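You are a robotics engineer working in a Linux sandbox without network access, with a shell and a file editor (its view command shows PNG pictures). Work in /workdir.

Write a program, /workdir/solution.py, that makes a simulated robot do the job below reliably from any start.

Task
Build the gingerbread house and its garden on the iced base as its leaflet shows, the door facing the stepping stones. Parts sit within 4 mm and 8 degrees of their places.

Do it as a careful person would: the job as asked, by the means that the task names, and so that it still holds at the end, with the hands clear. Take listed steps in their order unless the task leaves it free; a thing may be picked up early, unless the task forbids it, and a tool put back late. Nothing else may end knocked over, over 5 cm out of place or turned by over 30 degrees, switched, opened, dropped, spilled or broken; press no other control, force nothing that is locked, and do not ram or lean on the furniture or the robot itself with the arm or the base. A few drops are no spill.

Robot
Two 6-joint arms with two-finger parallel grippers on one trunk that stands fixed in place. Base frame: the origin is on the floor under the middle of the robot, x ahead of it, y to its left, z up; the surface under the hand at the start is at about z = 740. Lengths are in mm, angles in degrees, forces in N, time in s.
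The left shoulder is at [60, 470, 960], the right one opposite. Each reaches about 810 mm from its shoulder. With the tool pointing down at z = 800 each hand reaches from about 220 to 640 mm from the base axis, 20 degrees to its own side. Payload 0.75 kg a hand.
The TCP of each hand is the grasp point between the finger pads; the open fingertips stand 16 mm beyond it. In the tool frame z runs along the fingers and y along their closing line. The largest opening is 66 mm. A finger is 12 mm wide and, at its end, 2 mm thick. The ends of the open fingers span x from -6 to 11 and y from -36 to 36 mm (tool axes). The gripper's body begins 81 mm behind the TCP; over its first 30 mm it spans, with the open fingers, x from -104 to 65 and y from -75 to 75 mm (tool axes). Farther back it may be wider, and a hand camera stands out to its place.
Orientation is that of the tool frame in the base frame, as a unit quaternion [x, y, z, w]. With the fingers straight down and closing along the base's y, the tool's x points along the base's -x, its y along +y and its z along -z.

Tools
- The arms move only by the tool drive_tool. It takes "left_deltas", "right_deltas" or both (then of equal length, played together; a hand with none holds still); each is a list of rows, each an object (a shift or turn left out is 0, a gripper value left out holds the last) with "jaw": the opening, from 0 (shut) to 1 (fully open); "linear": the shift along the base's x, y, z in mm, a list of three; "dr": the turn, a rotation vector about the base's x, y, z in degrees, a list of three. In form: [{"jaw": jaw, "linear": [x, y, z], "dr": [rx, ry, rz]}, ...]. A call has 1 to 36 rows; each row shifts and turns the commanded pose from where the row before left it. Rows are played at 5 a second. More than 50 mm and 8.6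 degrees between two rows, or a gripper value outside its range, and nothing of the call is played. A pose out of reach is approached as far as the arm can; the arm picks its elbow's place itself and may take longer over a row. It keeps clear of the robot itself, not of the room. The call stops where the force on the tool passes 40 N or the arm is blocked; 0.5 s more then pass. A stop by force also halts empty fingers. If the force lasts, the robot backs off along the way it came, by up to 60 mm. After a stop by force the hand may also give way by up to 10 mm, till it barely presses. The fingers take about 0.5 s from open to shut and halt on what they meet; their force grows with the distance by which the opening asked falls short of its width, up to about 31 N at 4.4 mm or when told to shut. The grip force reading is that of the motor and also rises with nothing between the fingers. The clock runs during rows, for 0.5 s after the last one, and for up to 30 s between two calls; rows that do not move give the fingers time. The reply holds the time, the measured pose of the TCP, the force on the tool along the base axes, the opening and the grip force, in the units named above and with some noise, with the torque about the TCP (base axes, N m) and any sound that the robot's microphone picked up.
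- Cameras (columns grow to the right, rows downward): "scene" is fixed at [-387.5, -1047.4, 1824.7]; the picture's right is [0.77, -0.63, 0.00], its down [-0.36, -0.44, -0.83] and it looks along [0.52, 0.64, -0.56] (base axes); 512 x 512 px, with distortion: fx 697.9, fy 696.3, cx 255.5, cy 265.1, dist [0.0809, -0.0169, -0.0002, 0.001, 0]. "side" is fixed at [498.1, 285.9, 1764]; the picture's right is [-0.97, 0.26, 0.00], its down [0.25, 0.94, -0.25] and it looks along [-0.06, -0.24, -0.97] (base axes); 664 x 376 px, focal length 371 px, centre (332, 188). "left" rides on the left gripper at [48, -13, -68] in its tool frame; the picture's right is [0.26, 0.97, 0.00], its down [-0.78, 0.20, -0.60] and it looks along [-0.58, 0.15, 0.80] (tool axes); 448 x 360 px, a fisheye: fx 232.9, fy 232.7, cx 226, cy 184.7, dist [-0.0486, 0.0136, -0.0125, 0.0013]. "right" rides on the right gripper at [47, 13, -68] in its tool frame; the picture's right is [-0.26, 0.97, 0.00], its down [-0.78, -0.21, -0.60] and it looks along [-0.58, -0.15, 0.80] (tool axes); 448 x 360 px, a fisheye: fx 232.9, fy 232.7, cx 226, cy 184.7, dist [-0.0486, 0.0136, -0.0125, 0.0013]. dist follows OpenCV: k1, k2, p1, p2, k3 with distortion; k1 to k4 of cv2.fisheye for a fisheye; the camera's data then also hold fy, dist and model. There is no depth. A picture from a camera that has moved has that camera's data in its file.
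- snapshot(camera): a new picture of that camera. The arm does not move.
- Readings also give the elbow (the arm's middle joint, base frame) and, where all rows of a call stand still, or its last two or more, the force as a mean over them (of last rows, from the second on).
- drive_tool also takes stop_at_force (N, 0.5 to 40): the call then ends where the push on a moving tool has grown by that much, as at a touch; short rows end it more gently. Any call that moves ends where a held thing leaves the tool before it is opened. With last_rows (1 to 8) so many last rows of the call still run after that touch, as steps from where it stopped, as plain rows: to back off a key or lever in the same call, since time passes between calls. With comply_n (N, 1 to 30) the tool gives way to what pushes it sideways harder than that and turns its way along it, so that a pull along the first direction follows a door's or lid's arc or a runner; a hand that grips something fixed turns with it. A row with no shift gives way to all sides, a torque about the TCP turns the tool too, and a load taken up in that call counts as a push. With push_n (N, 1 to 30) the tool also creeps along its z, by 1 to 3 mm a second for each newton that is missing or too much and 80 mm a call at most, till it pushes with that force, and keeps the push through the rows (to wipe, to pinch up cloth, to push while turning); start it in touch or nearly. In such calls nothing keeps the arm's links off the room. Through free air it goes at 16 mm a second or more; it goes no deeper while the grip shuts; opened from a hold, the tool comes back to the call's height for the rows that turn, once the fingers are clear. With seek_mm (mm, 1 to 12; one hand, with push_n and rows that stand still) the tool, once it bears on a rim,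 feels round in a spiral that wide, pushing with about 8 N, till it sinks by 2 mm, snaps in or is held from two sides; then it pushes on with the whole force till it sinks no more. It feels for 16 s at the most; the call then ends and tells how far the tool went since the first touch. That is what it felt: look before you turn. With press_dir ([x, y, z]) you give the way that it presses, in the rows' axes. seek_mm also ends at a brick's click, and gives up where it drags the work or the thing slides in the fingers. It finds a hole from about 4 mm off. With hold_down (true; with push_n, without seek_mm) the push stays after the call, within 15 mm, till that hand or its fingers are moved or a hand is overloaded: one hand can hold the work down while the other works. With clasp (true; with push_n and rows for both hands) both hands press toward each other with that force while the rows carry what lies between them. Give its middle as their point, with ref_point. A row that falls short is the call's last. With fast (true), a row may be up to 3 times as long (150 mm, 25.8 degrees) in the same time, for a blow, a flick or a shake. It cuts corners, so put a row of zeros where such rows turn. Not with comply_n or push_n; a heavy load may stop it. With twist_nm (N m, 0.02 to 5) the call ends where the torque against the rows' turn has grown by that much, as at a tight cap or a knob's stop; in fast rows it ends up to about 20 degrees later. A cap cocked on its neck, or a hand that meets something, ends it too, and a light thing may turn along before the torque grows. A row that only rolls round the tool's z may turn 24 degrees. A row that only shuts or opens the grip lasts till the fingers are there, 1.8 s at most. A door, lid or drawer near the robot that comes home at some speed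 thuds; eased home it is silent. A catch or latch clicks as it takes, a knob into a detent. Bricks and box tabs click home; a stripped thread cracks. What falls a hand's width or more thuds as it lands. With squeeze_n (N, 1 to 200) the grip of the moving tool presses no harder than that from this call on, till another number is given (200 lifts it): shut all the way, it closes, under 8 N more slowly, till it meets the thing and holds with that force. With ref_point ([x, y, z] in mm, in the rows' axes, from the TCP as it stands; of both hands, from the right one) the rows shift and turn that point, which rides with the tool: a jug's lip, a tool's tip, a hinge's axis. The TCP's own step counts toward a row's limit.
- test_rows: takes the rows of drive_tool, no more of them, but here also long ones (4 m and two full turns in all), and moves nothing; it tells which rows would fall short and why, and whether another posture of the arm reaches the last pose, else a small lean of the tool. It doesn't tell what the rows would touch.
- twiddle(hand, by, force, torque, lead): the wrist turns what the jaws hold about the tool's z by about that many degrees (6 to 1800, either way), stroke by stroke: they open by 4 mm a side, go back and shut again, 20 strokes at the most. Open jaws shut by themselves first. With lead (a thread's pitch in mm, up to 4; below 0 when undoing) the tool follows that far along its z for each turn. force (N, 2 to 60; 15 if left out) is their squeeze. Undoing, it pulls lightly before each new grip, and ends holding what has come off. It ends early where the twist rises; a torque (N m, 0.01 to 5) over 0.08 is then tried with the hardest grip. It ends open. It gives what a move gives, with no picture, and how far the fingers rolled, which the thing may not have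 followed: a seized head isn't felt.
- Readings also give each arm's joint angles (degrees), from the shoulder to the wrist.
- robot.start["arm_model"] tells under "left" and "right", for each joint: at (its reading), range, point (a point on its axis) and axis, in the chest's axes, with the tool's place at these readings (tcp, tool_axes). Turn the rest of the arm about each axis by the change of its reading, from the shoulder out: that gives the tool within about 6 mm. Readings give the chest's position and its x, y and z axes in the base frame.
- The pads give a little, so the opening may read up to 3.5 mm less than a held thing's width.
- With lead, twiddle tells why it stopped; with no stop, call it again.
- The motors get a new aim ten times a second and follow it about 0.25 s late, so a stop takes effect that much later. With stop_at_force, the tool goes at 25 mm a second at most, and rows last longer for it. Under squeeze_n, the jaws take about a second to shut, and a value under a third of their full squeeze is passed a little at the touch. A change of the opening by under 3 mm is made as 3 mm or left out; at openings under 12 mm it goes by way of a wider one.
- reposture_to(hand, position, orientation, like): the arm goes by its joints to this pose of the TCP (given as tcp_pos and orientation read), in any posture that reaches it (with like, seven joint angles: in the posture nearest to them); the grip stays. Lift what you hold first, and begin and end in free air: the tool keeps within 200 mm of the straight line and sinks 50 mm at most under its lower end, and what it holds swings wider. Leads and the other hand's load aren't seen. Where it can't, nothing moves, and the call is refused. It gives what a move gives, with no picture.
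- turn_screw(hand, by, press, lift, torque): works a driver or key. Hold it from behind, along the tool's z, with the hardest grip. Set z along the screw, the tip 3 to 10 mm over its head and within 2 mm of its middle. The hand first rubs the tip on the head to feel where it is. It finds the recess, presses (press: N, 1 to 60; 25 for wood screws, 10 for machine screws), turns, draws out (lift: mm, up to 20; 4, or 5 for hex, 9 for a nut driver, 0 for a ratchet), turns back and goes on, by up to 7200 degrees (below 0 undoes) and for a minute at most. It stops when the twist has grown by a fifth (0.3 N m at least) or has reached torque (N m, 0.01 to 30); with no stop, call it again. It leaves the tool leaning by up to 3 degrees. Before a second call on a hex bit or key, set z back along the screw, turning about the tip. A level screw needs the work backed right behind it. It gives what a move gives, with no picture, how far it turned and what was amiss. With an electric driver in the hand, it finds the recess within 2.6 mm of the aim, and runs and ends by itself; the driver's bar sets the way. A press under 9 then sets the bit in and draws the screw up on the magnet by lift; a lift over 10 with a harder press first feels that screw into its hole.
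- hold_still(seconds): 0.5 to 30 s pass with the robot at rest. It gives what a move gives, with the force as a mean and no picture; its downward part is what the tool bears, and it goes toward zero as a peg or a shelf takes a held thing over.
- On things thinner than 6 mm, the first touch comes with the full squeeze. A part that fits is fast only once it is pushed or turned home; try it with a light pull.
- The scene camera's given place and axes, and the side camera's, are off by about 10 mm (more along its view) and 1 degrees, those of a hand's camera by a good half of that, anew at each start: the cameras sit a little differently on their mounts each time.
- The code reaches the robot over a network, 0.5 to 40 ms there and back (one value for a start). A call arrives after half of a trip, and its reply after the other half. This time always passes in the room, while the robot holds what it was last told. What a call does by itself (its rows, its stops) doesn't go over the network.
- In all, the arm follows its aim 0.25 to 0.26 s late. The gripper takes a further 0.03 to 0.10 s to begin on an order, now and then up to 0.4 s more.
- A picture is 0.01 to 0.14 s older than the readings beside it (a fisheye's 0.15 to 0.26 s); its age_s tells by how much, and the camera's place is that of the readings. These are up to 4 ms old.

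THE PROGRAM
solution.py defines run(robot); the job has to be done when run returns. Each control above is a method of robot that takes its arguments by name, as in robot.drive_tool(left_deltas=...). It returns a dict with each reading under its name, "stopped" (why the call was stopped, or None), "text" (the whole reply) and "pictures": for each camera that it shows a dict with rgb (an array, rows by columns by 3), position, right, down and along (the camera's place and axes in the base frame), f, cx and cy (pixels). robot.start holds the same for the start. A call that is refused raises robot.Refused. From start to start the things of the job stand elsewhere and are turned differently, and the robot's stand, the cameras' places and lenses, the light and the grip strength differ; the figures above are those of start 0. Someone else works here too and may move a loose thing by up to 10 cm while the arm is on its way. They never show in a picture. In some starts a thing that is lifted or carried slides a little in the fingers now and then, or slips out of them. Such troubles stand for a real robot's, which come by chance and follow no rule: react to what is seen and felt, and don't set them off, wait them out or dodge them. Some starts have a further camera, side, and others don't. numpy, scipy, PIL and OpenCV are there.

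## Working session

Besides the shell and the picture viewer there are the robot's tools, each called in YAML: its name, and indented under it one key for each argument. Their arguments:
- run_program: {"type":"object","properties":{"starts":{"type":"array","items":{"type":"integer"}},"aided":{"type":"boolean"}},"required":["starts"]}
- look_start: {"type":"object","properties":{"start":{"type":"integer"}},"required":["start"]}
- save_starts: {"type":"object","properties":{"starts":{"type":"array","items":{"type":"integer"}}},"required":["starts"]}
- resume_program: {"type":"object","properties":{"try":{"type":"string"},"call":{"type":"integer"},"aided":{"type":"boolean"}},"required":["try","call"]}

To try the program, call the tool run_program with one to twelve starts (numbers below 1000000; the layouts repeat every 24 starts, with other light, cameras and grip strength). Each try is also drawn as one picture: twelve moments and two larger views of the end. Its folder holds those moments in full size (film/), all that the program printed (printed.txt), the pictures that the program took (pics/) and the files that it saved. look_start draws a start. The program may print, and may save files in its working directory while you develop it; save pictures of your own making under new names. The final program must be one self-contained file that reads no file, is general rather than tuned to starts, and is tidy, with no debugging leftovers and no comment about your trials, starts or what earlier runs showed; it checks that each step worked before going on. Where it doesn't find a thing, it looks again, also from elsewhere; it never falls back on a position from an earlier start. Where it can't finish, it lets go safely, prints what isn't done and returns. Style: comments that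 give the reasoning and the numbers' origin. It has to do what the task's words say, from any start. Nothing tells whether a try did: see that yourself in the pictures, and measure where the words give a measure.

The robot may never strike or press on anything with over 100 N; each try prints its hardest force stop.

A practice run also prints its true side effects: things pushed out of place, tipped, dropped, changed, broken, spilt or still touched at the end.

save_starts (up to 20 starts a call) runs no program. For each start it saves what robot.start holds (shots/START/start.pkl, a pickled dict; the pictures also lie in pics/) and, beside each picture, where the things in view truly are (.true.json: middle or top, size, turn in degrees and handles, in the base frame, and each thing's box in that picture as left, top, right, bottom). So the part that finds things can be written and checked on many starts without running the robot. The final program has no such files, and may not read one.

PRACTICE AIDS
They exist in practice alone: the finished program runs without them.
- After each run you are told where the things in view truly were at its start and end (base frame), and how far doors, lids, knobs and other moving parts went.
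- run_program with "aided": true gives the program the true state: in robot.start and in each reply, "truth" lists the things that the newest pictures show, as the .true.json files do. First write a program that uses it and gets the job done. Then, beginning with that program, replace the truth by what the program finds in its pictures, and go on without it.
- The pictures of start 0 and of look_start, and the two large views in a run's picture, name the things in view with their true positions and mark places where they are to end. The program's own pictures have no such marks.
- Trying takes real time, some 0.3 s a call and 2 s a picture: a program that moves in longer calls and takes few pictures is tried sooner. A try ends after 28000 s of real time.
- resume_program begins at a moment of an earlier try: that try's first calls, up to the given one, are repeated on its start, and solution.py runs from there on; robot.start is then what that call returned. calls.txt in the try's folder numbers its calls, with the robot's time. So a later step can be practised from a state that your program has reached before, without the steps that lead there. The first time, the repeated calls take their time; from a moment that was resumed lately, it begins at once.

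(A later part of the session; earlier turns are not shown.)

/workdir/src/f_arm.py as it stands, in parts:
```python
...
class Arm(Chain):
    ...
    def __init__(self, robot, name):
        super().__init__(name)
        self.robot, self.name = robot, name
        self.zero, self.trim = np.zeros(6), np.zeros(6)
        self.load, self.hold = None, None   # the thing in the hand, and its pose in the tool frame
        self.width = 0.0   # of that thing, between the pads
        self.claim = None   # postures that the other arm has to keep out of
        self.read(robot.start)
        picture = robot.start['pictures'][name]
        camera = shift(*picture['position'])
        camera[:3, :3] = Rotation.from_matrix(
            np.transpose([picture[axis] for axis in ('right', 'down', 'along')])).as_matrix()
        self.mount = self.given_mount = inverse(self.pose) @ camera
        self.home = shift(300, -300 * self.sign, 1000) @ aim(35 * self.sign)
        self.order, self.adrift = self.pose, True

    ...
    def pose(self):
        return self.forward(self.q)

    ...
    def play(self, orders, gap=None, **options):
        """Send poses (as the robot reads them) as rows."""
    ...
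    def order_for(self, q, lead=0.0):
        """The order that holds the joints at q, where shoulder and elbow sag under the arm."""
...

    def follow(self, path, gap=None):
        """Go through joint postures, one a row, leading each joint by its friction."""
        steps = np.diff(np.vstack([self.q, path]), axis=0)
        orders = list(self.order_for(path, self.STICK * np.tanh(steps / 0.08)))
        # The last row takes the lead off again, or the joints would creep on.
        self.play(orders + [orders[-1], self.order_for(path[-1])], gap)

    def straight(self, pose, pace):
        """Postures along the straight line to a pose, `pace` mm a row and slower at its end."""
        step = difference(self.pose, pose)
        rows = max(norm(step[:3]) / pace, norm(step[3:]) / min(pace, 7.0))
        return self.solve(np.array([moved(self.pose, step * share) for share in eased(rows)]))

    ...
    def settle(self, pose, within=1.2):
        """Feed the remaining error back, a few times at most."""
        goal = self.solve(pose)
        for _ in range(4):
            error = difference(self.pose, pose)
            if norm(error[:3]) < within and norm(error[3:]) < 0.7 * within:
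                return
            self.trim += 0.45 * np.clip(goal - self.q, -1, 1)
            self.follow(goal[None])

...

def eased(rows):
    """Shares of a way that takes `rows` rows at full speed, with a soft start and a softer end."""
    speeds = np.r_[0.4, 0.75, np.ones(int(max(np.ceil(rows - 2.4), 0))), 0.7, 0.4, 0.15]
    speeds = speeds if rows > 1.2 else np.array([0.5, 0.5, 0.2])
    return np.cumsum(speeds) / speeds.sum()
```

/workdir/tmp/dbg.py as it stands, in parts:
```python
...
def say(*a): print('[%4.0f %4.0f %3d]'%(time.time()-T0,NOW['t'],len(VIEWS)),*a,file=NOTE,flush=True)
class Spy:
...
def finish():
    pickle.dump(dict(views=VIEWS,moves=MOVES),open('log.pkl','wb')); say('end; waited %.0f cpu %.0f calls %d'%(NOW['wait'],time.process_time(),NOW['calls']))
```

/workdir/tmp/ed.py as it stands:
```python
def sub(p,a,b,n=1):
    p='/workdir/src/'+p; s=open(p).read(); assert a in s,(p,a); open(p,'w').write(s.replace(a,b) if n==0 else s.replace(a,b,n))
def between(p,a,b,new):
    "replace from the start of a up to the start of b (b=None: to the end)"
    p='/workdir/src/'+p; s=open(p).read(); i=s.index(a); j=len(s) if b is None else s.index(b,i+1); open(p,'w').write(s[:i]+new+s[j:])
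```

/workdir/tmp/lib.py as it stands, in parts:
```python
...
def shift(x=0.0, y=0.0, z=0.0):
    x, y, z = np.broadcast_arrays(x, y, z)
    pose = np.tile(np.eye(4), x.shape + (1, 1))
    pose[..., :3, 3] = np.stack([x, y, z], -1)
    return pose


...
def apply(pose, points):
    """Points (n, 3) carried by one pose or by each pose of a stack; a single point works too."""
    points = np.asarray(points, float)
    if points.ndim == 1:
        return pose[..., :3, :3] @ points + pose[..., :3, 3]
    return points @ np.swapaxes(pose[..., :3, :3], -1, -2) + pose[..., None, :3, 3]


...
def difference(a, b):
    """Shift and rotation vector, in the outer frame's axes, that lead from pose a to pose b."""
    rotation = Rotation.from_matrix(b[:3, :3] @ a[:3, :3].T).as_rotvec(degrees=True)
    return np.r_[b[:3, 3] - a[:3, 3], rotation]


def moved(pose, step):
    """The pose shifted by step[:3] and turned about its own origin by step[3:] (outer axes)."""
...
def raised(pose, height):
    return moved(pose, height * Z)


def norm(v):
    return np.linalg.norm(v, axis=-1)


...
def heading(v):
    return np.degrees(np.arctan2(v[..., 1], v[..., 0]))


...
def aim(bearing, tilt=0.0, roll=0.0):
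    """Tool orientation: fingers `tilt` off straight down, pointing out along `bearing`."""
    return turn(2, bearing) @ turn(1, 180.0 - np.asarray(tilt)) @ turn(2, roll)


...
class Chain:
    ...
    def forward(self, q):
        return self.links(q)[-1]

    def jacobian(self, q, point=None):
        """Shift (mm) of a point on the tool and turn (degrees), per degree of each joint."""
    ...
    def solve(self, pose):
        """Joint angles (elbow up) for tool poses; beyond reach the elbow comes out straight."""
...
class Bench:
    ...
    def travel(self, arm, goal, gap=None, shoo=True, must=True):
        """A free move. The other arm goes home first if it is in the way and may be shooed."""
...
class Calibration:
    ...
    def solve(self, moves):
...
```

```bash
cd /workdir; cat src/l_handle.py src/m_build.py; cat tmp/dbg.py tmp/e16.py build.py
```

```text
# ---------------------------------------------------------------------------------------------
# Handling
# ---------------------------------------------------------------------------------------------

def across(tool, rise=0.7, weight=0.12):
    """A wish for Bench.post: to see what a hand holds from where its own camera cannot."""
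    sides = unit(np.outer([1, -1], tool[:3, 1]) + rise * Z)
    return lambda ways, _: weight * angle_between(ways[:, None], sides).min(1)


def misfit(thing, pose):
    """How far a part is from a pose: mm at its middle, and degrees. A round part may spin."""
    angle = norm(difference(thing.pose, pose)[3:])
    if SOLIDS[thing.kind][0].thick is None:
        angle = angle_between(thing.pose[:3, 2], pose[:3, 2])
    return norm(thing.centre - apply(pose, thing.middle)), angle


class Handler(Planner):
    """Single actions. Each checks its outcome and raises Trouble if that is not as meant."""

    def opening(self, tool, width, things):
        """The widest handy opening that keeps the fingers off the neighbours."""
        gaps = np.minimum(width + np.array([26, 20, 15, 11, 7]), OPEN)
        room = self.clearance(carried(tool, hand_balls(gaps)), things)
        return gaps[np.argmax(room >= min(room[-1] - 0.5, 5))]

    def close_on(self, arm, thing, grasp, width):
        """Go in along the fingers from BACK and shut them. The pads give by up to 3.5 mm."""
        tool, gap = thing.pose @ grasp, arm.gap
        arm.glide(tool @ shift(z=-BACK + 4))
        arm.settle(tool @ shift(z=-BACK + 4))
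        arm.glide(tool @ shift(z=-5), 8)
        arm.settle(tool @ shift(z=-5))
        arm.glide(tool, 3)
        arm.settle(tool, 1.0)
        arm.grip(0)
        if not max(width - 6, 1.5) < arm.gap < width + 2.5:
            arm.grip(gap)
            arm.glide(tool @ shift(z=-BACK))
            raise Trouble(f'the {thing.kind} was missed')
        arm.load, arm.hold, arm.width = thing, inverse(grasp), width

    def let_go(self, arm, gap=None):
        """Take the tension out of the arm, open, and back off along the fingers."""
        gap = gap or self.opening(arm.pose, arm.width, self.standing())
        arm.follow(arm.q[None])
        arm.load = None
        arm.grip(gap)
        arm.glide(arm.pose @ shift(z=-BACK - 8), 7)

    def pick(self, thing, arm, grasp, width, trust=False):
        tool = thing.pose @ grasp
        self.travel(arm, tool @ shift(z=-BACK), self.opening(tool, width, self.standing(thing)))
        fit = self.fit(thing.kind, thing.pose, [self.snap(arm)], [thing], 0.5)
        if fit.match > 0.4 and misfit(thing, fit.pose)[0] < 5:
            thing.pose = fit.pose
        elif fit.count > 15 and not trust:
            raise Trouble(f'the {thing.kind} is no longer where it was')
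        self.close_on(arm, thing, grasp, width)
        arm.glide(raised(arm.pose, 24), 6)

    def gauge(self, arm, views):
        """Measure how the load sits in the hand. It can slide and turn between the pads."""
        kind = arm.load.kind
        spread = np.array([2, 0.8, 2, 5, 5, 5] if kind == 'lollipop' else [2.5, 0.8, 2.5, 1, 4, 1])
        for loose in (1, 3):
            fit = Fit(kind, arm.load.pose, views, spread * [loose, 1, loose, 1, loose, 1],
                      self.standing(), arm.pose @ shift(TIP_X, 0, 8))
            if fit.match > 0.4:
                arm.hold, arm.load.pose = inverse(arm.pose) @ fit.pose, fit.pose
                return True
        return False

    def hand_over(self, giver, seat_costs):
        taker, thing = self.other(giver), giver.load
        self.travel(giver, self.plan_meeting(giver, *self.plan_pass(giver, seat_costs)))
        view = self.look(thing.centre, [taker], wish=across(giver.pose, 0), but=[thing], shoo=False)
        self.gauge(giver, [view, self.snap(giver)])
        grasp, width = self.plan_pass(giver, seat_costs, taker_only=True)
        self.travel(taker, thing.pose @ grasp @ shift(z=-BACK - 15), width + 16, shoo=False)
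        self.close_on(taker, thing, grasp, width)
        self.let_go(giver, giver.width + 16)
        taker.check_load()

    def put_down(self, arm, pose):
        tool = pose @ inverse(arm.hold)
        self.travel(arm, raised(tool, 25))
        self.gauge(arm, [self.snap(arm)])
        arm.glide(raised(pose @ inverse(arm.hold), 4), 6)
        arm.settle(raised(pose @ inverse(arm.hold), 4))
        arm.glide(raised(pose @ inverse(arm.hold), -1.5), 3)
        arm.load.pose = pose
        thing = arm.load
        self.let_go(arm)
        thing.pose = pose

    def sight_base(self, views):
        """Follow the base if it has moved; then take each view's own error out by it."""
        loads = [arm.load for arm in self.arms if arm.load]
        fit = self.fit('base', self.base.pose, views, [self.base])
        if fit.match < 0.4 and fit.count > 30:
            raise Trouble('the base is no longer where it was')
        if fit.count > 30:
            self.place_base(flat(*fit.pose[:2, 3], yaw_of(fit.pose), self.base.pose[2, 3]))
        for view in views:
            fit = Fit('base', self.base.pose, [view], [0.7, 0.7, 0.7, 0.15, 0.15, 0.15],
                      self.standing(self.base) + loads)
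            view.pose = self.base.pose @ inverse(fit.pose) @ view.pose

    def lower(self, arm, pose):
        """Lower the load into its seat, in stages. Where it catches, lift it and aim anew.

        The arm lands within about 0.6 mm of its aim, which is as much as the slots' play.
        """
        load, tool, entry = arm.load, pose @ inverse(arm.hold), ENTRY[arm.load.kind]
        offset, level, catches = np.zeros(6), entry + 4, 0
        while catches < 5:
            stray = 0.45 * np.sqrt(catches) * turn(2, 137.5 * catches)[:3, 0]
            arm.glide(raised(moved(tool, offset + np.r_[stray, 0, 0, 0]), level), 3)
            height = load.pose[2, 3] - pose[2, 3]
            if height < 1.5 or (level < 0 and height < 3):
                return True
            caught = height > level + 2.8 and level < entry
            if caught or height > SLOT_DEPTH:
                error = difference(load.pose, raised(moved(pose, stray), level))
                offset += 0.5 * error * [1, 1, not caught, 1, 1, 1]
            if caught:
                catches += 1
                arm.glide(raised(moved(tool, offset), height + 4), 4)
                level = height - 5
            else:
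                level = max(level - 9, -2)
        return False

    def seat(self, arm, seat):
        """Build the load in at its seat on the base."""
        thing, helper = arm.load, self.other(arm)
        seat = inverse(self.base.pose) @ self.plan_seating(arm, self.base.pose @ seat)[1]
        entry = ENTRY[thing.kind]

        def tool(height):
            return raised(self.base.pose @ seat @ inverse(arm.hold), height)

        # First from above all that is built, in case the base was moved meanwhile.
        top = max(each.centre[2] + 50 for each in [self.base, *self.riders(self.base)])
        self.travel(arm, arm.lifted(tool(0), max(top - (self.base.pose @ seat)[2, 3], entry + 25)))
        self.sight_base([self.snap(arm)])
        self.travel(arm, tool(entry + 14))
        arm.claim = arm.solve(np.array([tool(0), tool(0) @ shift(z=-BACK)]))
        target = apply(self.base.pose @ seat, PART_BALLS[thing.kind][:, :3]) + entry * Z
        watchers = [arm]
        with contextlib.suppress(Trouble):
            self.post(target, [helper], wish=across(tool(0)), but=[thing], shoo=False)
            watchers.append(helper)
        for _ in range(5):
            views = [self.snap(each) for each in watchers]
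            self.sight_base(views)
            self.gauge(arm, views)
            if self.lower(arm, self.base.pose @ seat):
                views = [self.snap(each) for each in watchers]
                self.sight_base(views)
                self.gauge(arm, views)
                off, angle = misfit(thing, self.base.pose @ seat)
                if off < 2.5 and angle < 5:
                    break
            arm.glide(raised(arm.pose, entry + 14 - (arm.pose - tool(0))[2, 3]), 5)
        else:
            raise Trouble(f'the {thing.kind} does not go in')
        self.let_go(arm)
        arm.claim = None
        thing.seat, thing.pose = seat, self.base.pose @ seat
        return [self.snap(each) for each in watchers]

    def drag(self, holder, step):
        """Wedge the shut fingertips into a free slot and draw the holder along with them."""
        arm, tool = self.plan_drag(holder, step)
        self.travel(arm, tool @ shift(z=-BACK), 0)
        fit = self.fit(holder.kind, holder.pose, [self.snap(arm)], [holder], 0.5)
        if fit.match < 0.3:
            raise Trouble(f'the {holder.kind} is no longer where it was')
        tool = fit.pose @ inverse(holder.pose) @ tool
        arm.glide(raised(tool, 9))
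        arm.settle(raised(tool, 9), 0.9)
        arm.glide(raised(tool, -12), 4)   # the tips wedge some 5 mm deep, under about 5 N
        start, lead = arm.pose, np.zeros(3)
        if start[2, 3] < tool[2, 3] - 1:
            for share in [*np.linspace(0, 1, int(norm(step) / 20) + 2)[1:], 1, 1]:
                goal = moved(tool, share * step)
                arm.play([arm.order_for(arm.solve(raised(moved(goal, lead), -12)))])
                # The soft arm trails by some 25 mm; the order leads it by as much.
                lead = np.clip(lead + 0.5 * (goal - arm.pose)[:3, 3] * [1, 1, 0], -40, 40)
        self.shift_holder(holder, moved(holder.pose, (arm.pose - start)[:3, 3] * [1, 1, 0]))
        arm.follow(arm.q[None])
        arm.glide(raised(arm.pose, 30), 6)

    def shift_holder(self, holder, pose):
        for thing in self.riders(holder):
            thing.pose = pose @ inverse(holder.pose) @ thing.pose
        holder.pose = pose


# ---------------------------------------------------------------------------------------------
# The job
# ---------------------------------------------------------------------------------------------

class Builder(Handler):
    def prepare(self):
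        for arm in sorted(self.arms, key=lambda arm: -abs(arm.pose[1, 3])):
            self.travel(arm, arm.home, shoo=False)
        self.calibrate(4)
        self.survey()
        self.rack_place = Thing('rack', self.rack.pose)

    def inspect(self, thing):
        """A close look at a loose part, to bring its pose up to date."""
        wish = across(thing.pose, 1.0) if thing.kind in PLATES else from_side(Z)
        view = self.look(apply(thing.pose, PART_BALLS[thing.kind][:, :3]), wish=wish, but=[thing])
        fit = self.fit(thing.kind, thing.pose, [view], [thing])
        if fit.match > 0.45:
            thing.pose = fit.pose
            return
        self.things.remove(thing)
        thing.pose = self.search(thing.kind, [view])
        self.things.append(thing)

    def take(self, things, seat_costs):
        plan = self.plan_pick(things, seat_costs)
        if plan:
            self.inspect(plan[0])
            plan = self.plan_pick(plan[:1], seat_costs)
        if not plan:
            raise Trouble(f'no {things[0].kind} is in reach')
        self.pick(*plan, trust=True)
        return plan[1]

    def arrange(self):
        """The arms are too short for the kit as it is laid out: draw rack and base nearer."""
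        for holder, costs in ((self.rack, self.rack_costs), (self.base, self.base_costs)):
            keep_off = [self.rack_place]
            for _ in range(8):
                step, hits = self.plan_site(holder, costs(), keep_off * (holder is self.base))
                if not norm(step):
                    break
                if hits:
                    lane = [Thing(holder.kind, moved(holder.pose, share * step))
                            for share in (0.5, 1, 1.15)]
                    arm = self.take(hits[:1], {arm: 0 * GRASPS[hits[0].kind].costs for arm in self.arms})
                    self.put_down(arm, self.plan_put_down(arm, None, keep_off + lane))
                    continue
                self.drag(holder, step)
                self.find_holder(holder)

    def find_holder(self, holder):
        if holder is self.base:
            self.calibration.base_moved()
            self.calibrate(3)
        else:
            views = [self.look(apply(holder.pose, [x, 0, 30]), distances=(220, 260, 300))
                     for x in (-60, 60)]
            self.shift_holder(holder, self.fit(holder.kind, holder.pose, views, [holder], 2).pose)

    def build_in(self, kind, seat):
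        for _ in range(6):
            seat_costs = self.seat_costs(kind, seat)
            arm = next((arm for arm in self.arms if arm.load), None)
            arm = arm or self.take(self.loose(kind), seat_costs)
            if np.isfinite(self.plan_seating(arm, self.base.pose @ seat)[0]):
                return self.seat(arm, seat)
            if kind in PLATES:
                self.hand_over(arm, seat_costs)
            else:
                self.put_down(arm, self.plan_put_down(arm, seat_costs, [self.rack_place]))
        raise Trouble('too many')


# ---- development only ----
import pickle, time, traceback, os
np.set_printoptions(precision=2,suppress=True,linewidth=170)
NOTE=open('note.txt','w'); T0=time.time(); VIEWS=[]; MOVES=[]; NOW={'t':0,'calls':0,'wait':0}
def say(*a): print('[%4.0f %4.0f %3d]'%(time.time()-T0,NOW['t'],len(VIEWS)),*a,file=NOTE,flush=True)
class Spy:
    def __init__(s,r): s.r=r; s.start=r.start; s.Refused=r.Refused
    def __getattr__(s,n):
        def f(**kw):
            t=time.time(); r=getattr(s.r,n)(**kw); NOW['wait']+=time.time()-t; NOW['calls']+=1; NOW['t']=r.get('t',NOW['t']); NOW['last']=r
            if r.get('stopped'): say('STOP',r['stopped'])
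            return r
        return f
def wrap_method(cls,name):
    def deco(g):
        f=getattr(cls,name); setattr(cls,name,lambda s,*a,**k:g(f,s,*a,**k))
    return deco
@wrap_method(Bench,'snap')
def _(f,s,arm):
    v=f(s,arm); v.index=len(VIEWS); r=NOW['last']; p=r['pictures'][arm.name]
    VIEWS.append(dict(pic={**p,'rgb':cv2.imencode('.png',p['rgb'])[1]},pose=v.pose,hands=v.hands,balance=v.balance,arm=arm.name,reading=arm.reading,zero=arm.zero,mount=arm.mount,truth=r.get('truth'),
        things=[(t.kind,t.pose.copy(),t.seat is not None,any(a.load is t for a in s.arms)) for t in s.things],call=NOW['calls'],t=NOW['t']))
    return v
@wrap_method(Arm,'follow')
def _(f,s,path,*a,**k):
    q0=s.q; f(s,path,*a,**k); MOVES.append((s.name,q0,path[-1],s.q,s.trim.copy(),np.diff(np.vstack([q0,path]),axis=0)[-1],len(path)))
def finish():
    pickle.dump(dict(views=VIEWS,moves=MOVES),open('log.pkl','wb')); say('end; waited %.0f cpu %.0f calls %d'%(NOW['wait'],time.process_time(),NOW['calls']))


import base64
def trace(cls,name,show=lambda s,a,r:''):
    @wrap_method(cls,name)
    def _(f,s,*a,**k):
        try: r=f(s,*a,**k)
        except Trouble as e: say(name,'TROUBLE',e); raise
        t=show(s,a,r)
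        if t is not None: say(name,t)
        return r
def tinfo(t): return '%s %s'%(t.kind,t.centre.round())
trace(Handler,'pick',lambda s,a,r:'%s %s tilt %.0f gap %.1f slack %.0f'%(tinfo(a[0]),a[1].name,angle_between(a[1].pose[:3,2],-Z),a[1].gap,a[1].slack(a[1].pose)))
trace(Handler,'hand_over',lambda s,a,r:'%s'%s.other(a[0]).pose[:3,3].round()); trace(Handler,'put_down',lambda s,a,r:a[1][:3,3].round()); trace(Handler,'drag',lambda s,a,r:'%s %s'%(tinfo(a[0]),a[1]))
trace(Builder,'find_holder',lambda s,a,r:'%s %.0f'%(tinfo(a[0]),yaw_of(a[0].pose)))
LASTFIT=[]
@wrap_method(Fit,'__init__')
def _(f,s,*a,**k): f(s,*a,**k); LASTFIT.append(s); del LASTFIT[:-6]
def finfo(f): return 'm%.2f n%d step %s'%(f.match,f.count,f.step.round(1))
trace(Handler,'gauge',lambda s,a,r:finfo(LASTFIT[-1])+' doubt %s'%LASTFIT[-1].doubt.round(1))
trace(Handler,'sight_base',lambda s,a,r:' | '.join('m%.2f n%d %s'%(f.match,f.count,f.step[:3].round(1)) for f in LASTFIT[-1-len(a[0]):]))
trace(Builder,'inspect',lambda s,a,r:tinfo(a[0])+finfo(LASTFIT[-1]))
@wrap_method(Handler,'close_on')
def _(f,s,arm,thing,grasp,width):
    say('pregrasp',finfo(LASTFIT[-1])); f(s,arm,thing,grasp,width); say('closed',arm.gap,difference(np.eye(4),inverse(thing.pose@grasp)@arm.pose).round(1))
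LOW=[]
@wrap_method(Handler,'lower')
def _(f,s,arm,pose):
    LOW.append(pose); say('lower',arm.load.kind,arm.name,'tilt %.0f slack %.0f'%(angle_between(arm.pose[:3,2],-Z),arm.slack(arm.pose)))
    try: return f(s,arm,pose)
    finally: LOW.clear()
@wrap_method(Arm,'glide')
def _(f,s,goal,*a,**k):
    f(s,goal,*a,**k)
    if LOW: say('    aim',(inverse(LOW[0])@goal@s.hold)[:3,3].round(1),'at',difference(np.eye(4),inverse(LOW[0])@s.load.pose).round(1))
@wrap_method(Surveyor,'confirm')
def _(f,s,fit):
    r=f(s,fit); say('confirm',fit.thing.kind,fit.thing.centre,round(fit.match,2),r and round(r.match,2)); return r
def save_state(b):
    rb=b.robot; b.robot=None
    for a in b.arms: a.robot=None
    pickle.dump(b,open('state_%d.pkl'%NOW['calls'],'wb')); b.robot=rb; say('STATE',NOW['calls'])
    for a in b.arms: a.robot=rb
def run(robot):
    b=Builder(Spy(robot))
    try:
        b.prepare(); say('surveyed',[tinfo(t) for t in b.things]); b.arrange()
        for kind,seat in PARTS:
            say('=====',kind); v=b.build_in(kind,seat)
            t=[t for t in b.things if t.seat is not None and norm(t.seat[:3,3]-seat[:3,3])<1][0]
            b.sight_base(v); f=b.fit(kind,t.pose,v,[t]); say('SEATED',finfo(f))
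    except Exception: say(traceback.format_exc()); b.snap(b.arms[0])
    finish()
import glob,sys
parts=sorted(glob.glob('/workdir/src/*.py'))
src=''.join(open(p).read() for p in parts)
open('/workdir/tmp/lib.py','w').write(src)
if len(sys.argv)>1:
    extra=''.join(open(f).read() for f in sys.argv[1:] if f!='final')
    open('/workdir/solution.py','w').write(src+extra)
```

```bash
cd /workdir; cut -c1-150 runs/022_start17/note.txt | sed -n 8,110p; head -c 600 runs/022_start13/calls.txt; ls runs/022_start13 runs/022_start13/pics | head -20
```

```text
[ 151  154  29] surveyed ['base [541.  39. 749.]', 'leaflet [848.  33. 875.]', 'rack [514. 313. 747.]', 'block [ 420. -247.  749.]', 'pointed tree [47
[ 157  160  30] inspect lollipop [348. -11. 748.]m0.88 n72 step [ 0.2  0.3 -0.6  1.3 -0.5  0.3]
[ 162  168  31] pregrasp m0.77 n90 step [ 0.2  0.2  0.2 -0.4  0.5  0.1]
[ 172  182  31] closed 19.9 [ 1.3  0.5 -0.2 -0.   0.2 -0.1]
[ 175  185  31] pick lollipop [347. -11. 765.] right tilt 19 gap 19.9 slack 28
[ 180  189  32] gauge m0.75 n51 step [-2.7 -0.7  1.9 -8.   1.8 11.2] doubt [0.3 0.2 0.5 2.9 2.7 1.9]
[ 189  200  32] put_down [ 280. -150.  752.]
[ 214  224  33] drag base [357.  58. 749.] [-180.   20.   -0.]
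[ 244  261  39] find_holder base [363.  54. 749.] -92
[ 244  261  39] ===== wall
[ 248  265  40] inspect wall [514. 312. 775.]m0.77 n66 step [ 0.6 -0.   0.2 -0.1 -0.  -0.2]
[ 256  275  41] pregrasp m0.66 n67 step [-0.5  0.4  0.2  0.1 -0.1 -0.2]
[ 267  291  41] closed 5.3 [-0.5  0.2 -1.  -0.1 -0.1  0.2]
[ 270  294  41] pick wall [511. 315. 794.] left tilt 1 gap 5.0 slack 34
[ 277  300  42] sight_base m0.96 n86 [0.5 0.1 0. ] | m0.96 n86 [-0.   0.   0.1]
[ 293  314  44] sight_base m0.84 n259 [-0.5  0.6  0.9] | m0.88 n75 [1.  0.5 0.1] | m0.96 n186 [-0.1 -0.1  0.8]
[ 293  314  44] gauge m0.52 n149 step [ 0.9 -0.1 -2.1  0.5 -1.4 -0.2] doubt [0.1 0.1 0.2 0.1 0.3 0.1]
[ 293  314  44] lower wall left tilt 0 slack 35
[ 295  317  44]     aim [-0. -0. 13.] at [ 2.4 -1.  13.6 -0.  -0.1  0.3]
[ 298  319  44]     aim [-1.2  0.5  3.7] at [-1.2 -0.   6.9  0.1  0.2 -0. ]
[ 299  321  44]     aim [-0.6  0.5 10.6] at [ 1.4 -0.2  7.2 -0.1 -0.4 -0.2]
[ 302  322  44]     aim [-0.2  0.2  1.6] at [-1.   1.   5.6  0.2  0.2 -0.2]
[ 304  324  44]     aim [ 0.2 -0.3  9.3] at [ 2.1 -0.5  6.2 -0.3 -0.4 -0.1]
[ 307  326  44]     aim [0.1 0.4 0.3] at [-0.8  1.8  5.2  0.2  0.1 -0. ]
[ 309  328  44]     aim [ 0.6 -0.9  8.9] at [ 0.9 -0.4  5.5 -0.2 -0.3 -0.1]
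[ 312  330  44]     aim [ 0.2 -1.6 -0.1] at [-1.4  1.2  4.8  0.1  0.2 -0.2]
[ 314  331  44]     aim [ 1.2 -1.9  8.5] at [ 1.4 -0.4  5.7 -0.2 -0.3 -0.2]
[ 317  333  44]     aim [ 2.1 -1.7 -0.5] at [ 0.5  0.5  4.5  0.1 -0.1 -0.1]
[ 319  335  44]     aim [ 1.3 -2.1  8.2] at [ 1.9 -0.7  5.1 -0.3 -0.3 -0.3]
[ 325  339  46] sight_base m0.86 n258 [ 0.1 -0.   0.6] | m0.84 n74 [ 0.6  0.5 -0.3] | m0.94 n185 [-0.1 -0.   0.6]
[ 325  339  46] gauge m0.66 n153 step [-0.3  0.7  1.  -1.8  4.7 -0.2] doubt [0.1 0.1 0.2 0.2 0.2 0.1]
[ 325  339  46] lower wall left tilt 3 slack 34
[ 327  341  46]     aim [-0.  0. 13.] at [ 0.8 -1.4  8.3 -0.4 -0.5 -0. ]
[ 328  343  46]     aim [-0.  0.  4.] at [-0.3 -0.3  5.5  0.1 -0.  -0. ]
[ 331  345  46]     aim [-0.  0. -2.] at [ 0.2 -0.2 -0.2  0.  -0.2 -0.2]
[ 334  346  48] sight_base m0.87 n224 [-0.  -0.   0.5] | m0.79 n59 [ 0.9  0.5 -0.5] | m0.95 n166 [-0.   0.   0.5]
[ 334  346  48] gauge m0.79 n107 step [ 0.2  0.3  0.5 -0.4 -0.6  0.2] doubt [0.1 0.1 0.2 0.3 0.2 0.1]
[ 342  353  50] sight_base m0.94 n246 [-0.1  0.1  0.5] | m0.90 n82 [ 0.7  0.3 -0.2] | m0.95 n166 [-0.   0.   0.5]
[ 342  353  50] SEATED m0.77 n153 step [ 0.3 -0.2 -0.3 -1.2 -0.2  0.2]
[ 342  353  50] ===== wall
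[ 346  357  51] inspect wall [556. 314. 775.]m0.66 n73 step [ 0.6  0.3  0.2 -0.6 -0.1 -0.1]
[ 352  365  52] pregrasp m0.64 n70 step [ 0.1  0.6  0.2  1.1  0.1 -0.1]
[ 366  384  52] closed 5.3 [ 1.8 -0.1  0.5  0.1  0.2  0.3]
[ 369  386  52] pick wall [554. 313. 790.] left tilt 10 gap 5.0 slack 29
[ 388  403  53] sight_base m0.98 n79 [-0.1 -0.9 -0. ] | m0.98 n79 [-0.   0.  -0.1]
[ 398  411  55] sight_base m0.92 n283 [0.  1.2 0.1] | m0.93 n64 [ 1.3  0.3 -0.2] | m0.96 n228 [-0.1 -0.1  0.1]
[ 398  411  55] gauge m0.61 n142 step [-2.  -1.6 -1.2 -0.2 -0.   0.6] doubt [0.1 0.1 0.1 0.1 0.2 0.1]
[ 398  411  55] lower wall left tilt 10 slack 29
[ 400  414  55]     aim [ 0. -0. 13.] at [-1.6  0.3 13.2 -0.3 -0.1 -0.2]
[ 402  416  55]     aim [ 0.8 -0.   3.9] at [ 0.7 -2.   8.5 -0.4 -0.3 -0.2]
[ 404  418  55]     aim [ 0.3  1.2 12.3] at [-1.5  1.3  8.3  0.4  0.2 -0.1]
[ 406  420  55]     aim [-0.1  1.5  3.3] at [ 0.6  0.2  6.4 -0.  -0.2 -0. ]
[ 408  421  55]     aim [-0.3  1.2 10.3] at [-1.   1.9  7.   0.5  0.2 -0.3]
[ 411  423  55]     aim [-0.2  0.6  1.3] at [ 1.1  0.2  5.1 -0.1 -0.2 -0.2]
[ 412  424  55]     aim [-0.9  0.9  9. ] at [-2.1  1.5  5.9  0.4  0.4 -0.1]
[ 415  426  55]     aim [-0.5  1.5 -0. ] at [ 0.1  0.   3.9  0.  -0.1  0.1]
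[ 416  428  55]     aim [-0.8  1.2  7.7] at [-2.4  1.5  4.8  0.5  0.5  0.1]
[ 419  430  55]     aim [-1.6  1.  -1.3] at [-0.4 -0.2  3.2 -0.   0.1 -0.1]
[ 421  431  55]     aim [-0.9  1.2  7.1] at [-1.4  1.4  4.   0.4  0.3 -0.2]
[ 427  435  57] sight_base m0.91 n294 [ 0.1 -0.2  0. ] | m0.92 n64 [ 0.8  0.  -0.2] | m0.96 n231 [-0.1 -0.   0.1]
[ 427  435  57] gauge m0.63 n144 step [ 0.5 -0.3  0.3  0.6 -4.5 -0.6] doubt [0.1 0.1 0.2 0.2 0.2 0.1]
[ 427  435  57] lower wall left tilt 10 slack 28
[ 429  437  57]     aim [ 0.  0. 13.] at [0.1 2.4 7.6 0.2 0.2 0.1]
[ 432  439  57]     aim [0. 0. 4.] at [ 0.8  0.6  4.8 -0.2 -0.1  0.1]
[ 434  441  57]     aim [ 0.  0. -2.] at [ 0.9  0.4 -0.7 -0.2 -0.2  0. ]
[ 437  443  59] sight_base m0.89 n297 [ 0.1 -0.  -0. ] | m0.91 n62 [ 0.6  0.  -0.3] | m0.93 n234 [-0.1 -0.   0.1]
[ 437  443  59] gauge m0.75 n113 step [-0.1  0.4  0.3  0.2 -0.1 -0.1] doubt [0.1 0.1 0.1 0.3 0.2 0.1]
[ 446  451  61] sight_base m0.97 n362 [-0.  -0.3  0.1] | m0.99 n120 [ 0.6 -0.  -0. ] | m0.99 n243 [-0.3 -0.1  0.1]
[ 446  451  61] SEATED m0.80 n147 step [ 0.5 -1.5 -0.6 -1.1  0.1  0.3]
[ 446  451  61] ===== window gable
[ 450  455  62] inspect window gable [597. 315. 791.]m0.71 n88 step [ 1.5  0.4  0.2  0.3 -0.1 -0.2]
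[ 457  465  63] pregrasp m0.78 n64 step [-0.3  0.9  0.2  0.9  0.1 -0.1]
[ 469  481  63] closed 5.0 [-0.4  0.2 -0.2 -0.1 -0.  -0. ]
[ 473  484  63] pick window gable [593. 316. 804.] left tilt 9 gap 5.0 slack 22
[ 479  488  64] sight_base m0.99 n180 [ 0.2 -0.8  0.2] | m0.96 n193 [-0.   0.1  0.5]
[ 498  504  66] sight_base m0.92 n279 [0.4 0.1 0.7] | m0.94 n175 [-0.  -0.2  0.6] | m0.90 n103 [-0.   0.1  0.8]
[ 498  504  66] gauge m0.75 n158 step [-0.6 -1.2 -0.4 -1.   1.   0.1] doubt [0.2 0.1 0.1 0.1 0.1 0.2]
[ 498  504  66] lower window gable left tilt 10 slack 35
[ 501  506  66]     aim [ 0. -0. 55.] at [-1.3  1.  54.9  0.1 -0.2 -0.1]
[ 503  508  66]     aim [ 0.5 -0.6 46.1] at [-0.7  0.3 48.   0.  -0.1 -0.1]
[ 506  510  66]     aim [ 0.8 -0.7 36. ] at [ 0.5  0.5 37.2  0.2 -0.   0.4]
[ 508  513  66]     aim [ 0.5 -1.1 26.9] at [-0.8 -2.  27.5 -0.2  0.2 -0.2]
[ 511  515  66]     aim [ 1.   0.  18.2] at [ 0.4 -0.5 19.1  0.   0.1 -0.3]
[ 514  517  66]     aim [0.8 0.3 9.1] at [ 1.9  0.8 11.3  0.2 -0.2 -0. ]
[ 517  520  66]     aim [-0.2 -0.2 -0.5] at [ 0.8 -0.5  1.4  0.  -0.1 -0. ]
[ 521  521  68] sight_base m0.87 n227 [-0.2 -0.   0.7] | m0.88 n136 [ 0.  -0.3  0.5] | m0.88 n91 [-0.1  0.3  0.8]
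[ 521  521  68] gauge m0.60 n123 step [-1.6 -0.1  1.5  1.3  0.3  1.3] doubt [0.2 0.1 0.2 0.2 0.3 0.2]
[ 529  528  70] sight_base m0.90 n245 [ 0.1 -0.   0.6] | m0.91 n154 [ 0.1 -0.2  0.4] | m0.88 n91 [-0.1  0.1  0.8]
[ 529  528  70] SEATED m0.63 n178 step [ 1.1  0.2  0.6 -0.1  0.2  0.6]
[ 529  528  70] ===== door gable
[ 535  534  71] inspect door gable [637. 317. 791.]m0.65 n80 step [ 0.6 -0.1  0.6 -0.7  0.1  0. ]
[ 540  540  72] pregrasp m0.72 n64 step [-1.9  0.8  0.   0.2  0.1 -0.6]
[ 556  560  72] closed 5.6 [ 0.5 -0.5 -1.4  0.1 -0.   0.1]
[ 560  563  72] pick door gable [637. 319. 809.] left tilt 19 gap 5.3 slack 12
[ 577  575  73] sight_base m0.91 n155 [-0.5  0.5 -0. ] | m0.91 n155 [ 0. -0. -0.]
[ 586  582  75] sight_base m0.95 n358 [0.6 0.1 0.6] | m0.90 n149 [-0.2 -0.6 -0.1] | m0.98 n211 [-0.   0.2  0.4]
[ 586  582  75] gauge m0.58 n160 step [ 2.3 -1.6  1.  -1.4  0.2 -0.7] doubt [0.2 0.1 0.1 0.1 0.2 0.1]
[ 586  582  75] lower door gable left tilt 20 slack 43
[ 589  584  75]     aim [ 0.  0. 55.] at [-0.8  0.2 56.2 -0.1 -0.2  0.1]
[ 591  586  75]     aim [ 0.3 -0.1 45.4] at [-0.6  0.6 47.  -0.  -0.2  0.1]
[ 594  589  75]     aim [ 0.4 -0.3 35.9] at [-1.3  0.2 37.2 -0.1 -0.   0.1]
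[ 598  591  75]     aim [ 1.1 -0.4 26.8] at [ 1.4  0.5 29.3  0.3 -0.2 -0.4]
[ 601  593  75]     aim [ 0.2 -0.7 17.1] at [ 0.5 -0.  18.8  0.1 -0.1 -0.1]
1 3.5 s reposture_to
2 6.0 s drive_tool
3 6.8 s reposture_to
4 9.3 s drive_tool
5 12.5 s drive_tool
6 13.2 s drive_tool
7 13.3 s snapshot
8 21.4 s drive_tool
9 22.1 s drive_tool
10 22.1 s snapshot
11 25.0 s drive_tool
12 25.7 s drive_tool
13 25.8 s snapshot
14 28.2 s drive_tool
15 28.9 s drive_tool
16 29.0 s snapshot
17 32.0 s drive_tool
18 32.8 s drive_tool
19 32.8 s snapshot
20 37.2 s drive_tool
21 37.9 s drive_tool
22 38.0 s snapshot
23 42.6 s drive_tool
24 43.3 s drive_tool
25 43.4 s snapshot
26 51.5 s drive_tool
27 54.5 s drive_tool
28 55.2 s drive_tool
29 55.3 s snapshot
30 58.1 s drive_runs/022_start13:
calls.txt
film
film.png
log.pkl
note.txt
pics
printed.txt
solution.py

runs/022_start13/pics:
000_left.json
000_left.png
000_right.json
000_right.png
000_scene.json
000_scene.png
000_side.json
000_side.png
009_left.json
```

```bash
cd /workdir; cat tmp/sv.py tmp/ed.py tmp/fake2.py tmp/world.py
```

```text
"sv.py RUN_startK i j k ... : views with the believed things drawn in"
from data import *
import sys
def overlay(v,k=2,kinds=None,things=None):
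    im=cv2.resize(bgr(v),None,fx=k,fy=k,interpolation=cv2.INTER_CUBIC)
    T=things or [Thing(a,p) for a,p,_,_ in v.d['things']]
    for t in T:
        if t.kind=='leaflet' or (kinds and t.kind not in kinds): continue
        for c in EDGES[t.kind]:
            tr=Trace(v,c,t,t.pose,[o for o in T if o is not t])
            for p in tr.pixels: cv2.circle(im,(int((p[0]+.5)*k*16-8),int((p[1]+.5)*k*16-8)),16,(255,0,0) if t.kind in HOLDERS else (0,255,0),-1,cv2.LINE_AA,4)
    return im
def crop(v,im,P,k,r):
    p=(v.project(np.array([P],float))[0]+.5)*k; return cv2.getRectSubPix(im,(2*r,2*r),(float(p[0]),float(p[1])))
def sheet(ims,cols,path='/workdir/tmp/a.png'):
    while len(ims)%cols: ims.append(ims[0]*0)
    cv2.imwrite(path,np.vstack([np.hstack(ims[i:i+cols]) for i in range(0,len(ims),cols)]))
if __name__=='__main__':
    V,L=load(sys.argv[1]); a=sys.argv[2:]; z=0
    if a[0].startswith('z'): z=float(a.pop(0)[1:])
    ims=[]
    for i in map(int,a):
        v=V[i]
        if z:
            im=overlay(v,z); held=[Thing(a,p) for a,p,_,h in v.d['things'] if h]
            P=held[0].centre if held else apply(v.pose@inverse(v.d['mount']),[0,0,45])
            im=crop(v,im,P,z,240)
        else: im=overlay(v,1.5)
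        ims.append(label(im,'%d %s'%(i,v.d['arm'])))
    sheet(ims,min(len(ims),3 if z else 2))
def sub(p,a,b,n=1):
    p='/workdir/src/'+p; s=open(p).read(); assert a in s,(p,a); open(p,'w').write(s.replace(a,b) if n==0 else s.replace(a,b,n))
def between(p,a,b,new):
    "replace from the start of a up to the start of b (b=None: to the end)"
    p='/workdir/src/'+p; s=open(p).read(); i=s.index(a); j=len(s) if b is None else s.index(b,i+1); open(p,'w').write(s[:i]+new+s[j:])
# kinematic stand-in with perfect perception: checks that planning and paths work
import pickle,sys,numpy as np,os,time,traceback
from world import *
import lib as S
class R:
    class Refused(Exception): pass
    def __init__(s,k):
        s.start=pickle.load(open(f'/workdir/shots/{k}/start.pkl','rb')); s.r=dict(s.start); s.T={n:S.Arm(s,n).pose for n in('left','right')}; s.rows=0
    def out(s,n):
        T=s.T[n]; s.r.update({n+'_tcp_pos':T[:3,3],n+'_orientation':S.Rotation.from_matrix(T[:3,:3]).as_quat(),n+'_joint angles':np.insert(S.Chain(n).solve(T),2,0),'stopped':None}); return dict(s.r)
    def reposture_to(s,hand,**k): return s.out(hand)
    def drive_tool(s,**k):
        for n in s.T:
            if n+'_deltas' in k:
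                for row in k[n+'_deltas']:
                    s.T[n]=S.moved(s.T[n],np.r_[row['linear'],row['dr']]); s.rows+=1
                    if 'jaw' in row: s.r[n+'_finger_gap']=row['jaw']*66 or s.width
                s.rows+=2.5
                return s.out(n)
    def snapshot(s,camera): return {'pictures':s.start['pictures']}
class F:
    def __init__(s,kind,guess,views,*a,**k): s.pose=guess; s.match=1; s.count=100; s.thing=Thing(kind,guess); s.views=views
S.Fit=F; S.Arm.order_for=lambda s,q,lead=0: s.forward(q); S.Builder.calibrate=lambda s,n:None
import world as W; W.R0=R
def wrapm(name,g):
    f=getattr(S.Builder,name); setattr(S.Builder,name,lambda s,*a,**k:(g(s,*a),f(s,*a,**k))[1])
wrapm('close_on',lambda s,arm,t,g,w:setattr(s.robot,'width',w-1))
wrapm('pick',lambda s,t,arm,*a:print(t.kind[:4]+':'+arm.name[0].upper(),end='',flush=True))
wrapm('hand_over',lambda s,*a:print('~',end='')); wrapm('put_down',lambda s,*a:print('_',end=' ')); wrapm('drag',lambda s,h,st:(setattr(s.robot,'width',0),print(h.kind,st[:2],end=' ')))
wrapm('seat',lambda s,arm,seat:print('>%s%.0f'%(arm.name[0].upper(),s.plan_seating(arm,s.base.pose@seat)[0]),end=' '))
if __name__=='__main__':
  for k in map(int,sys.argv[1:]):
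    t0=time.time(); b=world(k,S.Builder); b.rack_place=Thing('rack',b.rack.pose); print(k,end=' ')
    try:
        for arm in sorted(b.arms,key=lambda a:-abs(a.pose[1,3])): b.travel(arm,arm.home,shoo=False)
        b.arrange()
        for kind,seat in PARTS: b.build_in(kind,seat)
    except Trouble as e: print('TROUBLE',e,[(f.name,f.lineno) for f in traceback.extract_tb(e.__traceback__)][1:],end=' ')
    print('| %.0f s sim, %.0f cpu'%(b.robot.rows*.2,time.time()-t0))
from data import *
import sys,time
BLOCK={0:(400,-177,0),2:(442,-238,3),4:(353,-218,-33),6:(456,-231,-1),8:(443,-334,1),10:(412,-330,22),12:(483,-226,1),14:(472,-230,7),18:(446,-443,-2),20:(372,-302,17),22:(452,-166,-1),1:(494,-179,-21),3:(450,-222,0),5:(451,-176,0),7:(491,-289,-1),9:(454,-292,-3),11:(464,-231,0),13:(399,-274,-4),15:(446,-330,0),17:(420,-247,-3),19:(455,-307,4),21:(457,-232,-2),23:(464,-282,7),16:(450,-330,0)}
class R0:
    def __init__(s,k): s.start=pickle.load(open(f'/workdir/shots/{k}/start.pkl','rb'))
def world(k,cls):
    b=cls(R0(k)); T=true_things(start_truth(k)); b.base=T[0]; b.floor=TABLE; b.far_end=np.inf
    for t in T:
        if t.kind=='lollipop': t.pose=flat(*t.raw['centre'][:2],t.raw['yaw'])@shift(0,-20,0)@RESTS['lollipop'][0]
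    w=sorted([t for t in T if t.kind=='wall'],key=lambda t:t.pose[0,3])[0]
    b.rack=Thing('rack',flat(*w.pose[:2,3],yaw_of(w.pose)+90)); b.left_end=b.rack.centre[1]+125
    B=flat(*BLOCK[k]); st=STEM.get(k,(300,-300))
    b.things=T+[b.rack,Thing('block',B),Thing('candy stick',B@shift(27.5,0,24.5)@turn(0,90)),Thing('cap',B@shift(-18,-68,20)),Thing('stem',flat(*st,0))]
    return b
def slide(b,h,step):
    for t in b.riders(h)+[h]: t.pose=moved(t.pose,step)
```

```bash
cd /workdir; cp -r src src_v1
python3 - <<'E'
import sys; sys.path.insert(0,'tmp')
from ed import *
between('f_arm.py','    def follow(self','    def straight','''    def follow(self, path, gap=None, free=True):
        """Go through joint postures, one a row, leading each joint by its friction.

        In free air, what a joint misses by tells its sag and its friction at this place.
        """
        ways = np.transpose([courses(steps) for steps in np.diff([self.q, *path], axis=0).T])
        orders = list(self.order_for(path, self.stick * ways))
        # The last row takes the lead off again, or the joints would creep on.
        self.play(orders + [orders[-1], self.order_for(path[-1])], gap)
        if free:
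            miss = 0.3 * np.clip(path[-1] - self.q, -0.6, 0.6)
            self.trim += miss
            self.stick = np.clip(self.stick + miss * ways[-1], 0.5 * self.STICK, 2 * self.STICK)

''')
sub('f_arm.py','self.zero, self.trim = np.zeros(6), np.zeros(6)','self.zero, self.trim, self.stick = np.zeros(6), np.zeros(6), self.STICK')
sub('f_arm.py','''            self.trim += 0.45 * np.clip(goal - self.q, -1, 1)
''','')
sub('f_arm.py','def eased(rows):','''def courses(steps):
    """For each of a joint's steps: the way it is going, or 0 where it hardly goes anywhere."""
    runs = np.r_[0, np.cumsum(np.diff(np.sign(steps)) != 0)]
    return np.clip(np.bincount(runs, steps)[runs] / 0.05, -1, 1)


def eased(rows):''')
E
cat > tmp/e17.py <<'E'
LOG=[]
def crossing(arm,q,P,z):
    q=q.copy()
    for _ in range(3):
        p=apply(arm.forward(q),P); q[1]+=(z-p[2])/arm.jacobian(q,p)[2,1]
    return q
def run(robot):
    b=Bench(Spy(robot)); rnd=np.random.default_rng(0); P=np.array([0,0,55.])
    for arm in sorted(b.arms,key=lambda a:-abs(a.pose[1,3])): b.travel(arm,arm.home,shoo=False)
    for arm,(x,y,tilt) in zip(b.arms,((400,90,5),(420,-40,25))):
        T0=shift(x,y,900)@aim(heading(np.array([x,y,0])-arm.shoulder),tilt,40)
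        b.travel(arm,raised(T0,15))
        for trial in range(16):
            T=moved(T0,np.r_[rnd.normal(size=2)*1.5,0,rnd.normal(size=3)*.4]); goal=apply(T,P); qs=arm.solve(T)
            hover=crossing(arm,qs,P,goal[2]+5); arm.follow(np.linspace(arm.q,hover,4)[1:]); log=[]
            for k in range(7):
                qc=crossing(arm,arm.q,P,goal[2]); p=apply(arm.forward(qc),P); miss=np.r_[goal-p,difference(arm.forward(qc),T)[3:]]
                log.append((miss,arm.q,arm.trim.copy(),arm.stick.copy()))
                if norm(miss[:2])<.3 and abs(miss[5])<.4 or k==6: break
                J=arm.jacobian(qc,p); js=[0,1,4,5] if trial%2 else [3,1,4,5]
                d=np.zeros(6); d[js]=np.linalg.solve(J[[0,1,2,5]][:,js],miss[[0,1,2,5]]); d[1]=0
                d[np.abs(d)<np.array([.02,1,1,.04,.04,.25])]=0
                q0=arm.q; arm.follow((q0+d)[None]); log[-1]+=(d,arm.q-q0)
            q0=arm.q; low=crossing(arm,q0,P,goal[2]-3); arm.follow(np.linspace(q0,low,4)[1:])
            qc=crossing(arm,arm.q,P,goal[2]); miss=goal-apply(arm.forward(qc),P)
            say(arm.name,trial,'n',len(log),'first',log[0][0][:2],'aimed',log[-1][0][:2],'then',miss[:2],'z %.1f'%(apply(arm.pose,P)[2]-goal[2]+3),'dq',arm.q-low)
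            LOG.append((arm.name,trial,log,miss,arm.q-low))
        say('trim',arm.trim,'stick',arm.stick)
        b.travel(arm,arm.home,shoo=False)
    pickle.dump(LOG,open('e17.pkl','wb')); finish()
E
python3 build.py tmp/dbg.py tmp/e17.py
```

```text
(no output)
```

run_program:
  starts: [13,17]
  aided: true

```text
start 13: the program ran to its end; ended at 254 s after 191 calls; force stops 0; side effects: none; picture: runs/023_start13/film.png
truly, at the start (base frame, mm): iced base middle [527.0, -49.0, 749.0], turned -179.0 degrees; side wall middle [532.0, 215.0, 775.0], turned -103.0 degrees; footed tree half middle [462.0, 277.0, 779.0], turned -103.0 degrees; pointed tree half middle [442.0, 189.0, 782.0], turned -103.0 degrees; side wall middle [572.0, 206.0, 775.0], turned -103.0 degrees; footed tree half middle [482.0, 180.0, 779.0], turned -103.0 degrees; pointed tree half middle [502.0, 268.0, 782.0], turned -103.0 degrees; door gable middle [652.0, 187.0, 791.0], turned -103.0 degrees; window gable middle [612.0, 196.0, 791.0], turned -103.0 degrees; chocolate fence middle [427.0, 306.0, 764.0], turned -103.0 degrees; chocolate fence middle [412.0, 242.0, 764.0], turned -103.0 degrees; chocolate fence middle [397.0, 177.0, 764.0], turned -103.0 degrees; lollipop middle [307.0, -306.0, 747.0], turned 15.0 degrees; roof panel middle [545.0, -286.0, 755.0], turned -16.0 degrees; lollipop middle [348.0, -72.0, 747.0], turned -28.0 degrees; roof panel middle [661.0, -316.0, 755.0], turned 4.0 degrees
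truly, at the end (base frame, mm): iced base middle [527.0, -49.0, 749.0], turned -179.0 degrees; side wall middle [532.0, 215.0, 775.0], turned -103.0 degrees; footed tree half middle [462.0, 277.0, 779.0], turned -103.0 degrees; pointed tree half middle [442.0, 189.0, 782.0], turned -103.0 degrees; side wall middle [572.0, 206.0, 775.0], turned -103.0 degrees; footed tree half middle [482.0, 180.0, 779.0], turned -103.0 degrees; pointed tree half middle [502.0, 268.0, 782.0], turned -103.0 degrees; door gable middle [652.0, 187.0, 791.0], turned -103.0 degrees; window gable middle [612.0, 196.0, 791.0], turned -103.0 degrees; chocolate fence middle [427.0, 306.0, 764.0], turned -103.0 degrees; chocolate fence middle [412.0, 242.0, 764.0], turned -103.0 degrees; chocolate fence middle [397.0, 177.0, 764.0], turned -103.0 degrees; lollipop middle [307.0, -306.0, 747.0], turned 15.0 degrees; roof panel middle [545.0, -286.0, 755.0], turned -16.0 degrees; lollipop middle [348.0, -72.0, 747.0], turned -28.0 degrees; roof panel middle [661.0, -316.0, 755.0], turned 4.0 degrees

start 17: the program ran to its end; ended at 287 s after 222 calls; force stops 0; side effects: none; picture: runs/023_start17/film.png
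truly, at the start (base frame, mm): iced base middle [537.0, 42.0, 749.0], turned -89.0 degrees; side wall middle [507.0, 317.0, 775.0], turned -88.0 degrees; footed tree half middle [423.0, 358.0, 779.0], turned -88.0 degrees; pointed tree half middle [427.0, 268.0, 782.0], turned -88.0 degrees; side wall middle [548.0, 318.0, 775.0], turned -88.0 degrees; footed tree half middle [468.0, 270.0, 779.0], turned -88.0 degrees; pointed tree half middle [464.0, 360.0, 782.0], turned -88.0 degrees; door gable middle [630.0, 322.0, 791.0], turned -88.0 degrees; window gable middle [589.0, 320.0, 791.0], turned -88.0 degrees; chocolate fence middle [382.0, 377.0, 764.0], turned -88.0 degrees; chocolate fence middle [384.0, 311.0, 764.0], turned -88.0 degrees; chocolate fence middle [387.0, 245.0, 764.0], turned -88.0 degrees; lollipop middle [345.0, -9.0, 747.0], turned 55.0 degrees; roof panel middle [549.0, -207.0, 755.0], turned 18.0 degrees; lollipop middle [674.0, -70.0, 747.0], turned 19.0 degrees; roof panel middle [658.0, -200.0, 755.0], turned 0.0 degrees
truly, at the end (base frame, mm): iced base middle [537.0, 42.0, 749.0], turned -89.0 degrees; side wall middle [507.0, 317.0, 775.0], turned -88.0 degrees; footed tree half middle [423.0, 358.0, 779.0], turned -88.0 degrees; pointed tree half middle [427.0, 268.0, 782.0], turned -88.0 degrees; side wall middle [548.0, 318.0, 775.0], turned -88.0 degrees; footed tree half middle [468.0, 270.0, 779.0], turned -88.0 degrees; pointed tree half middle [464.0, 360.0, 782.0], turned -88.0 degrees; door gable middle [630.0, 322.0, 791.0], turned -88.0 degrees; window gable middle [589.0, 320.0, 791.0], turned -88.0 degrees; chocolate fence middle [382.0, 377.0, 764.0], turned -88.0 degrees; chocolate fence middle [384.0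, 311.0, 764.0], turned -88.0 degrees; chocolate fence middle [387.0, 245.0, 764.0], turned -88.0 degrees; lollipop middle [345.0, -9.0, 747.0], turned 55.0 degrees; roof panel middle [549.0, -207.0, 755.0], turned 18.0 degrees; lollipop middle [674.0, -70.0, 747.0], turned 19.0 degrees; roof panel middle [658.0, -200.0, 755.0], turned 0.0 degrees
```

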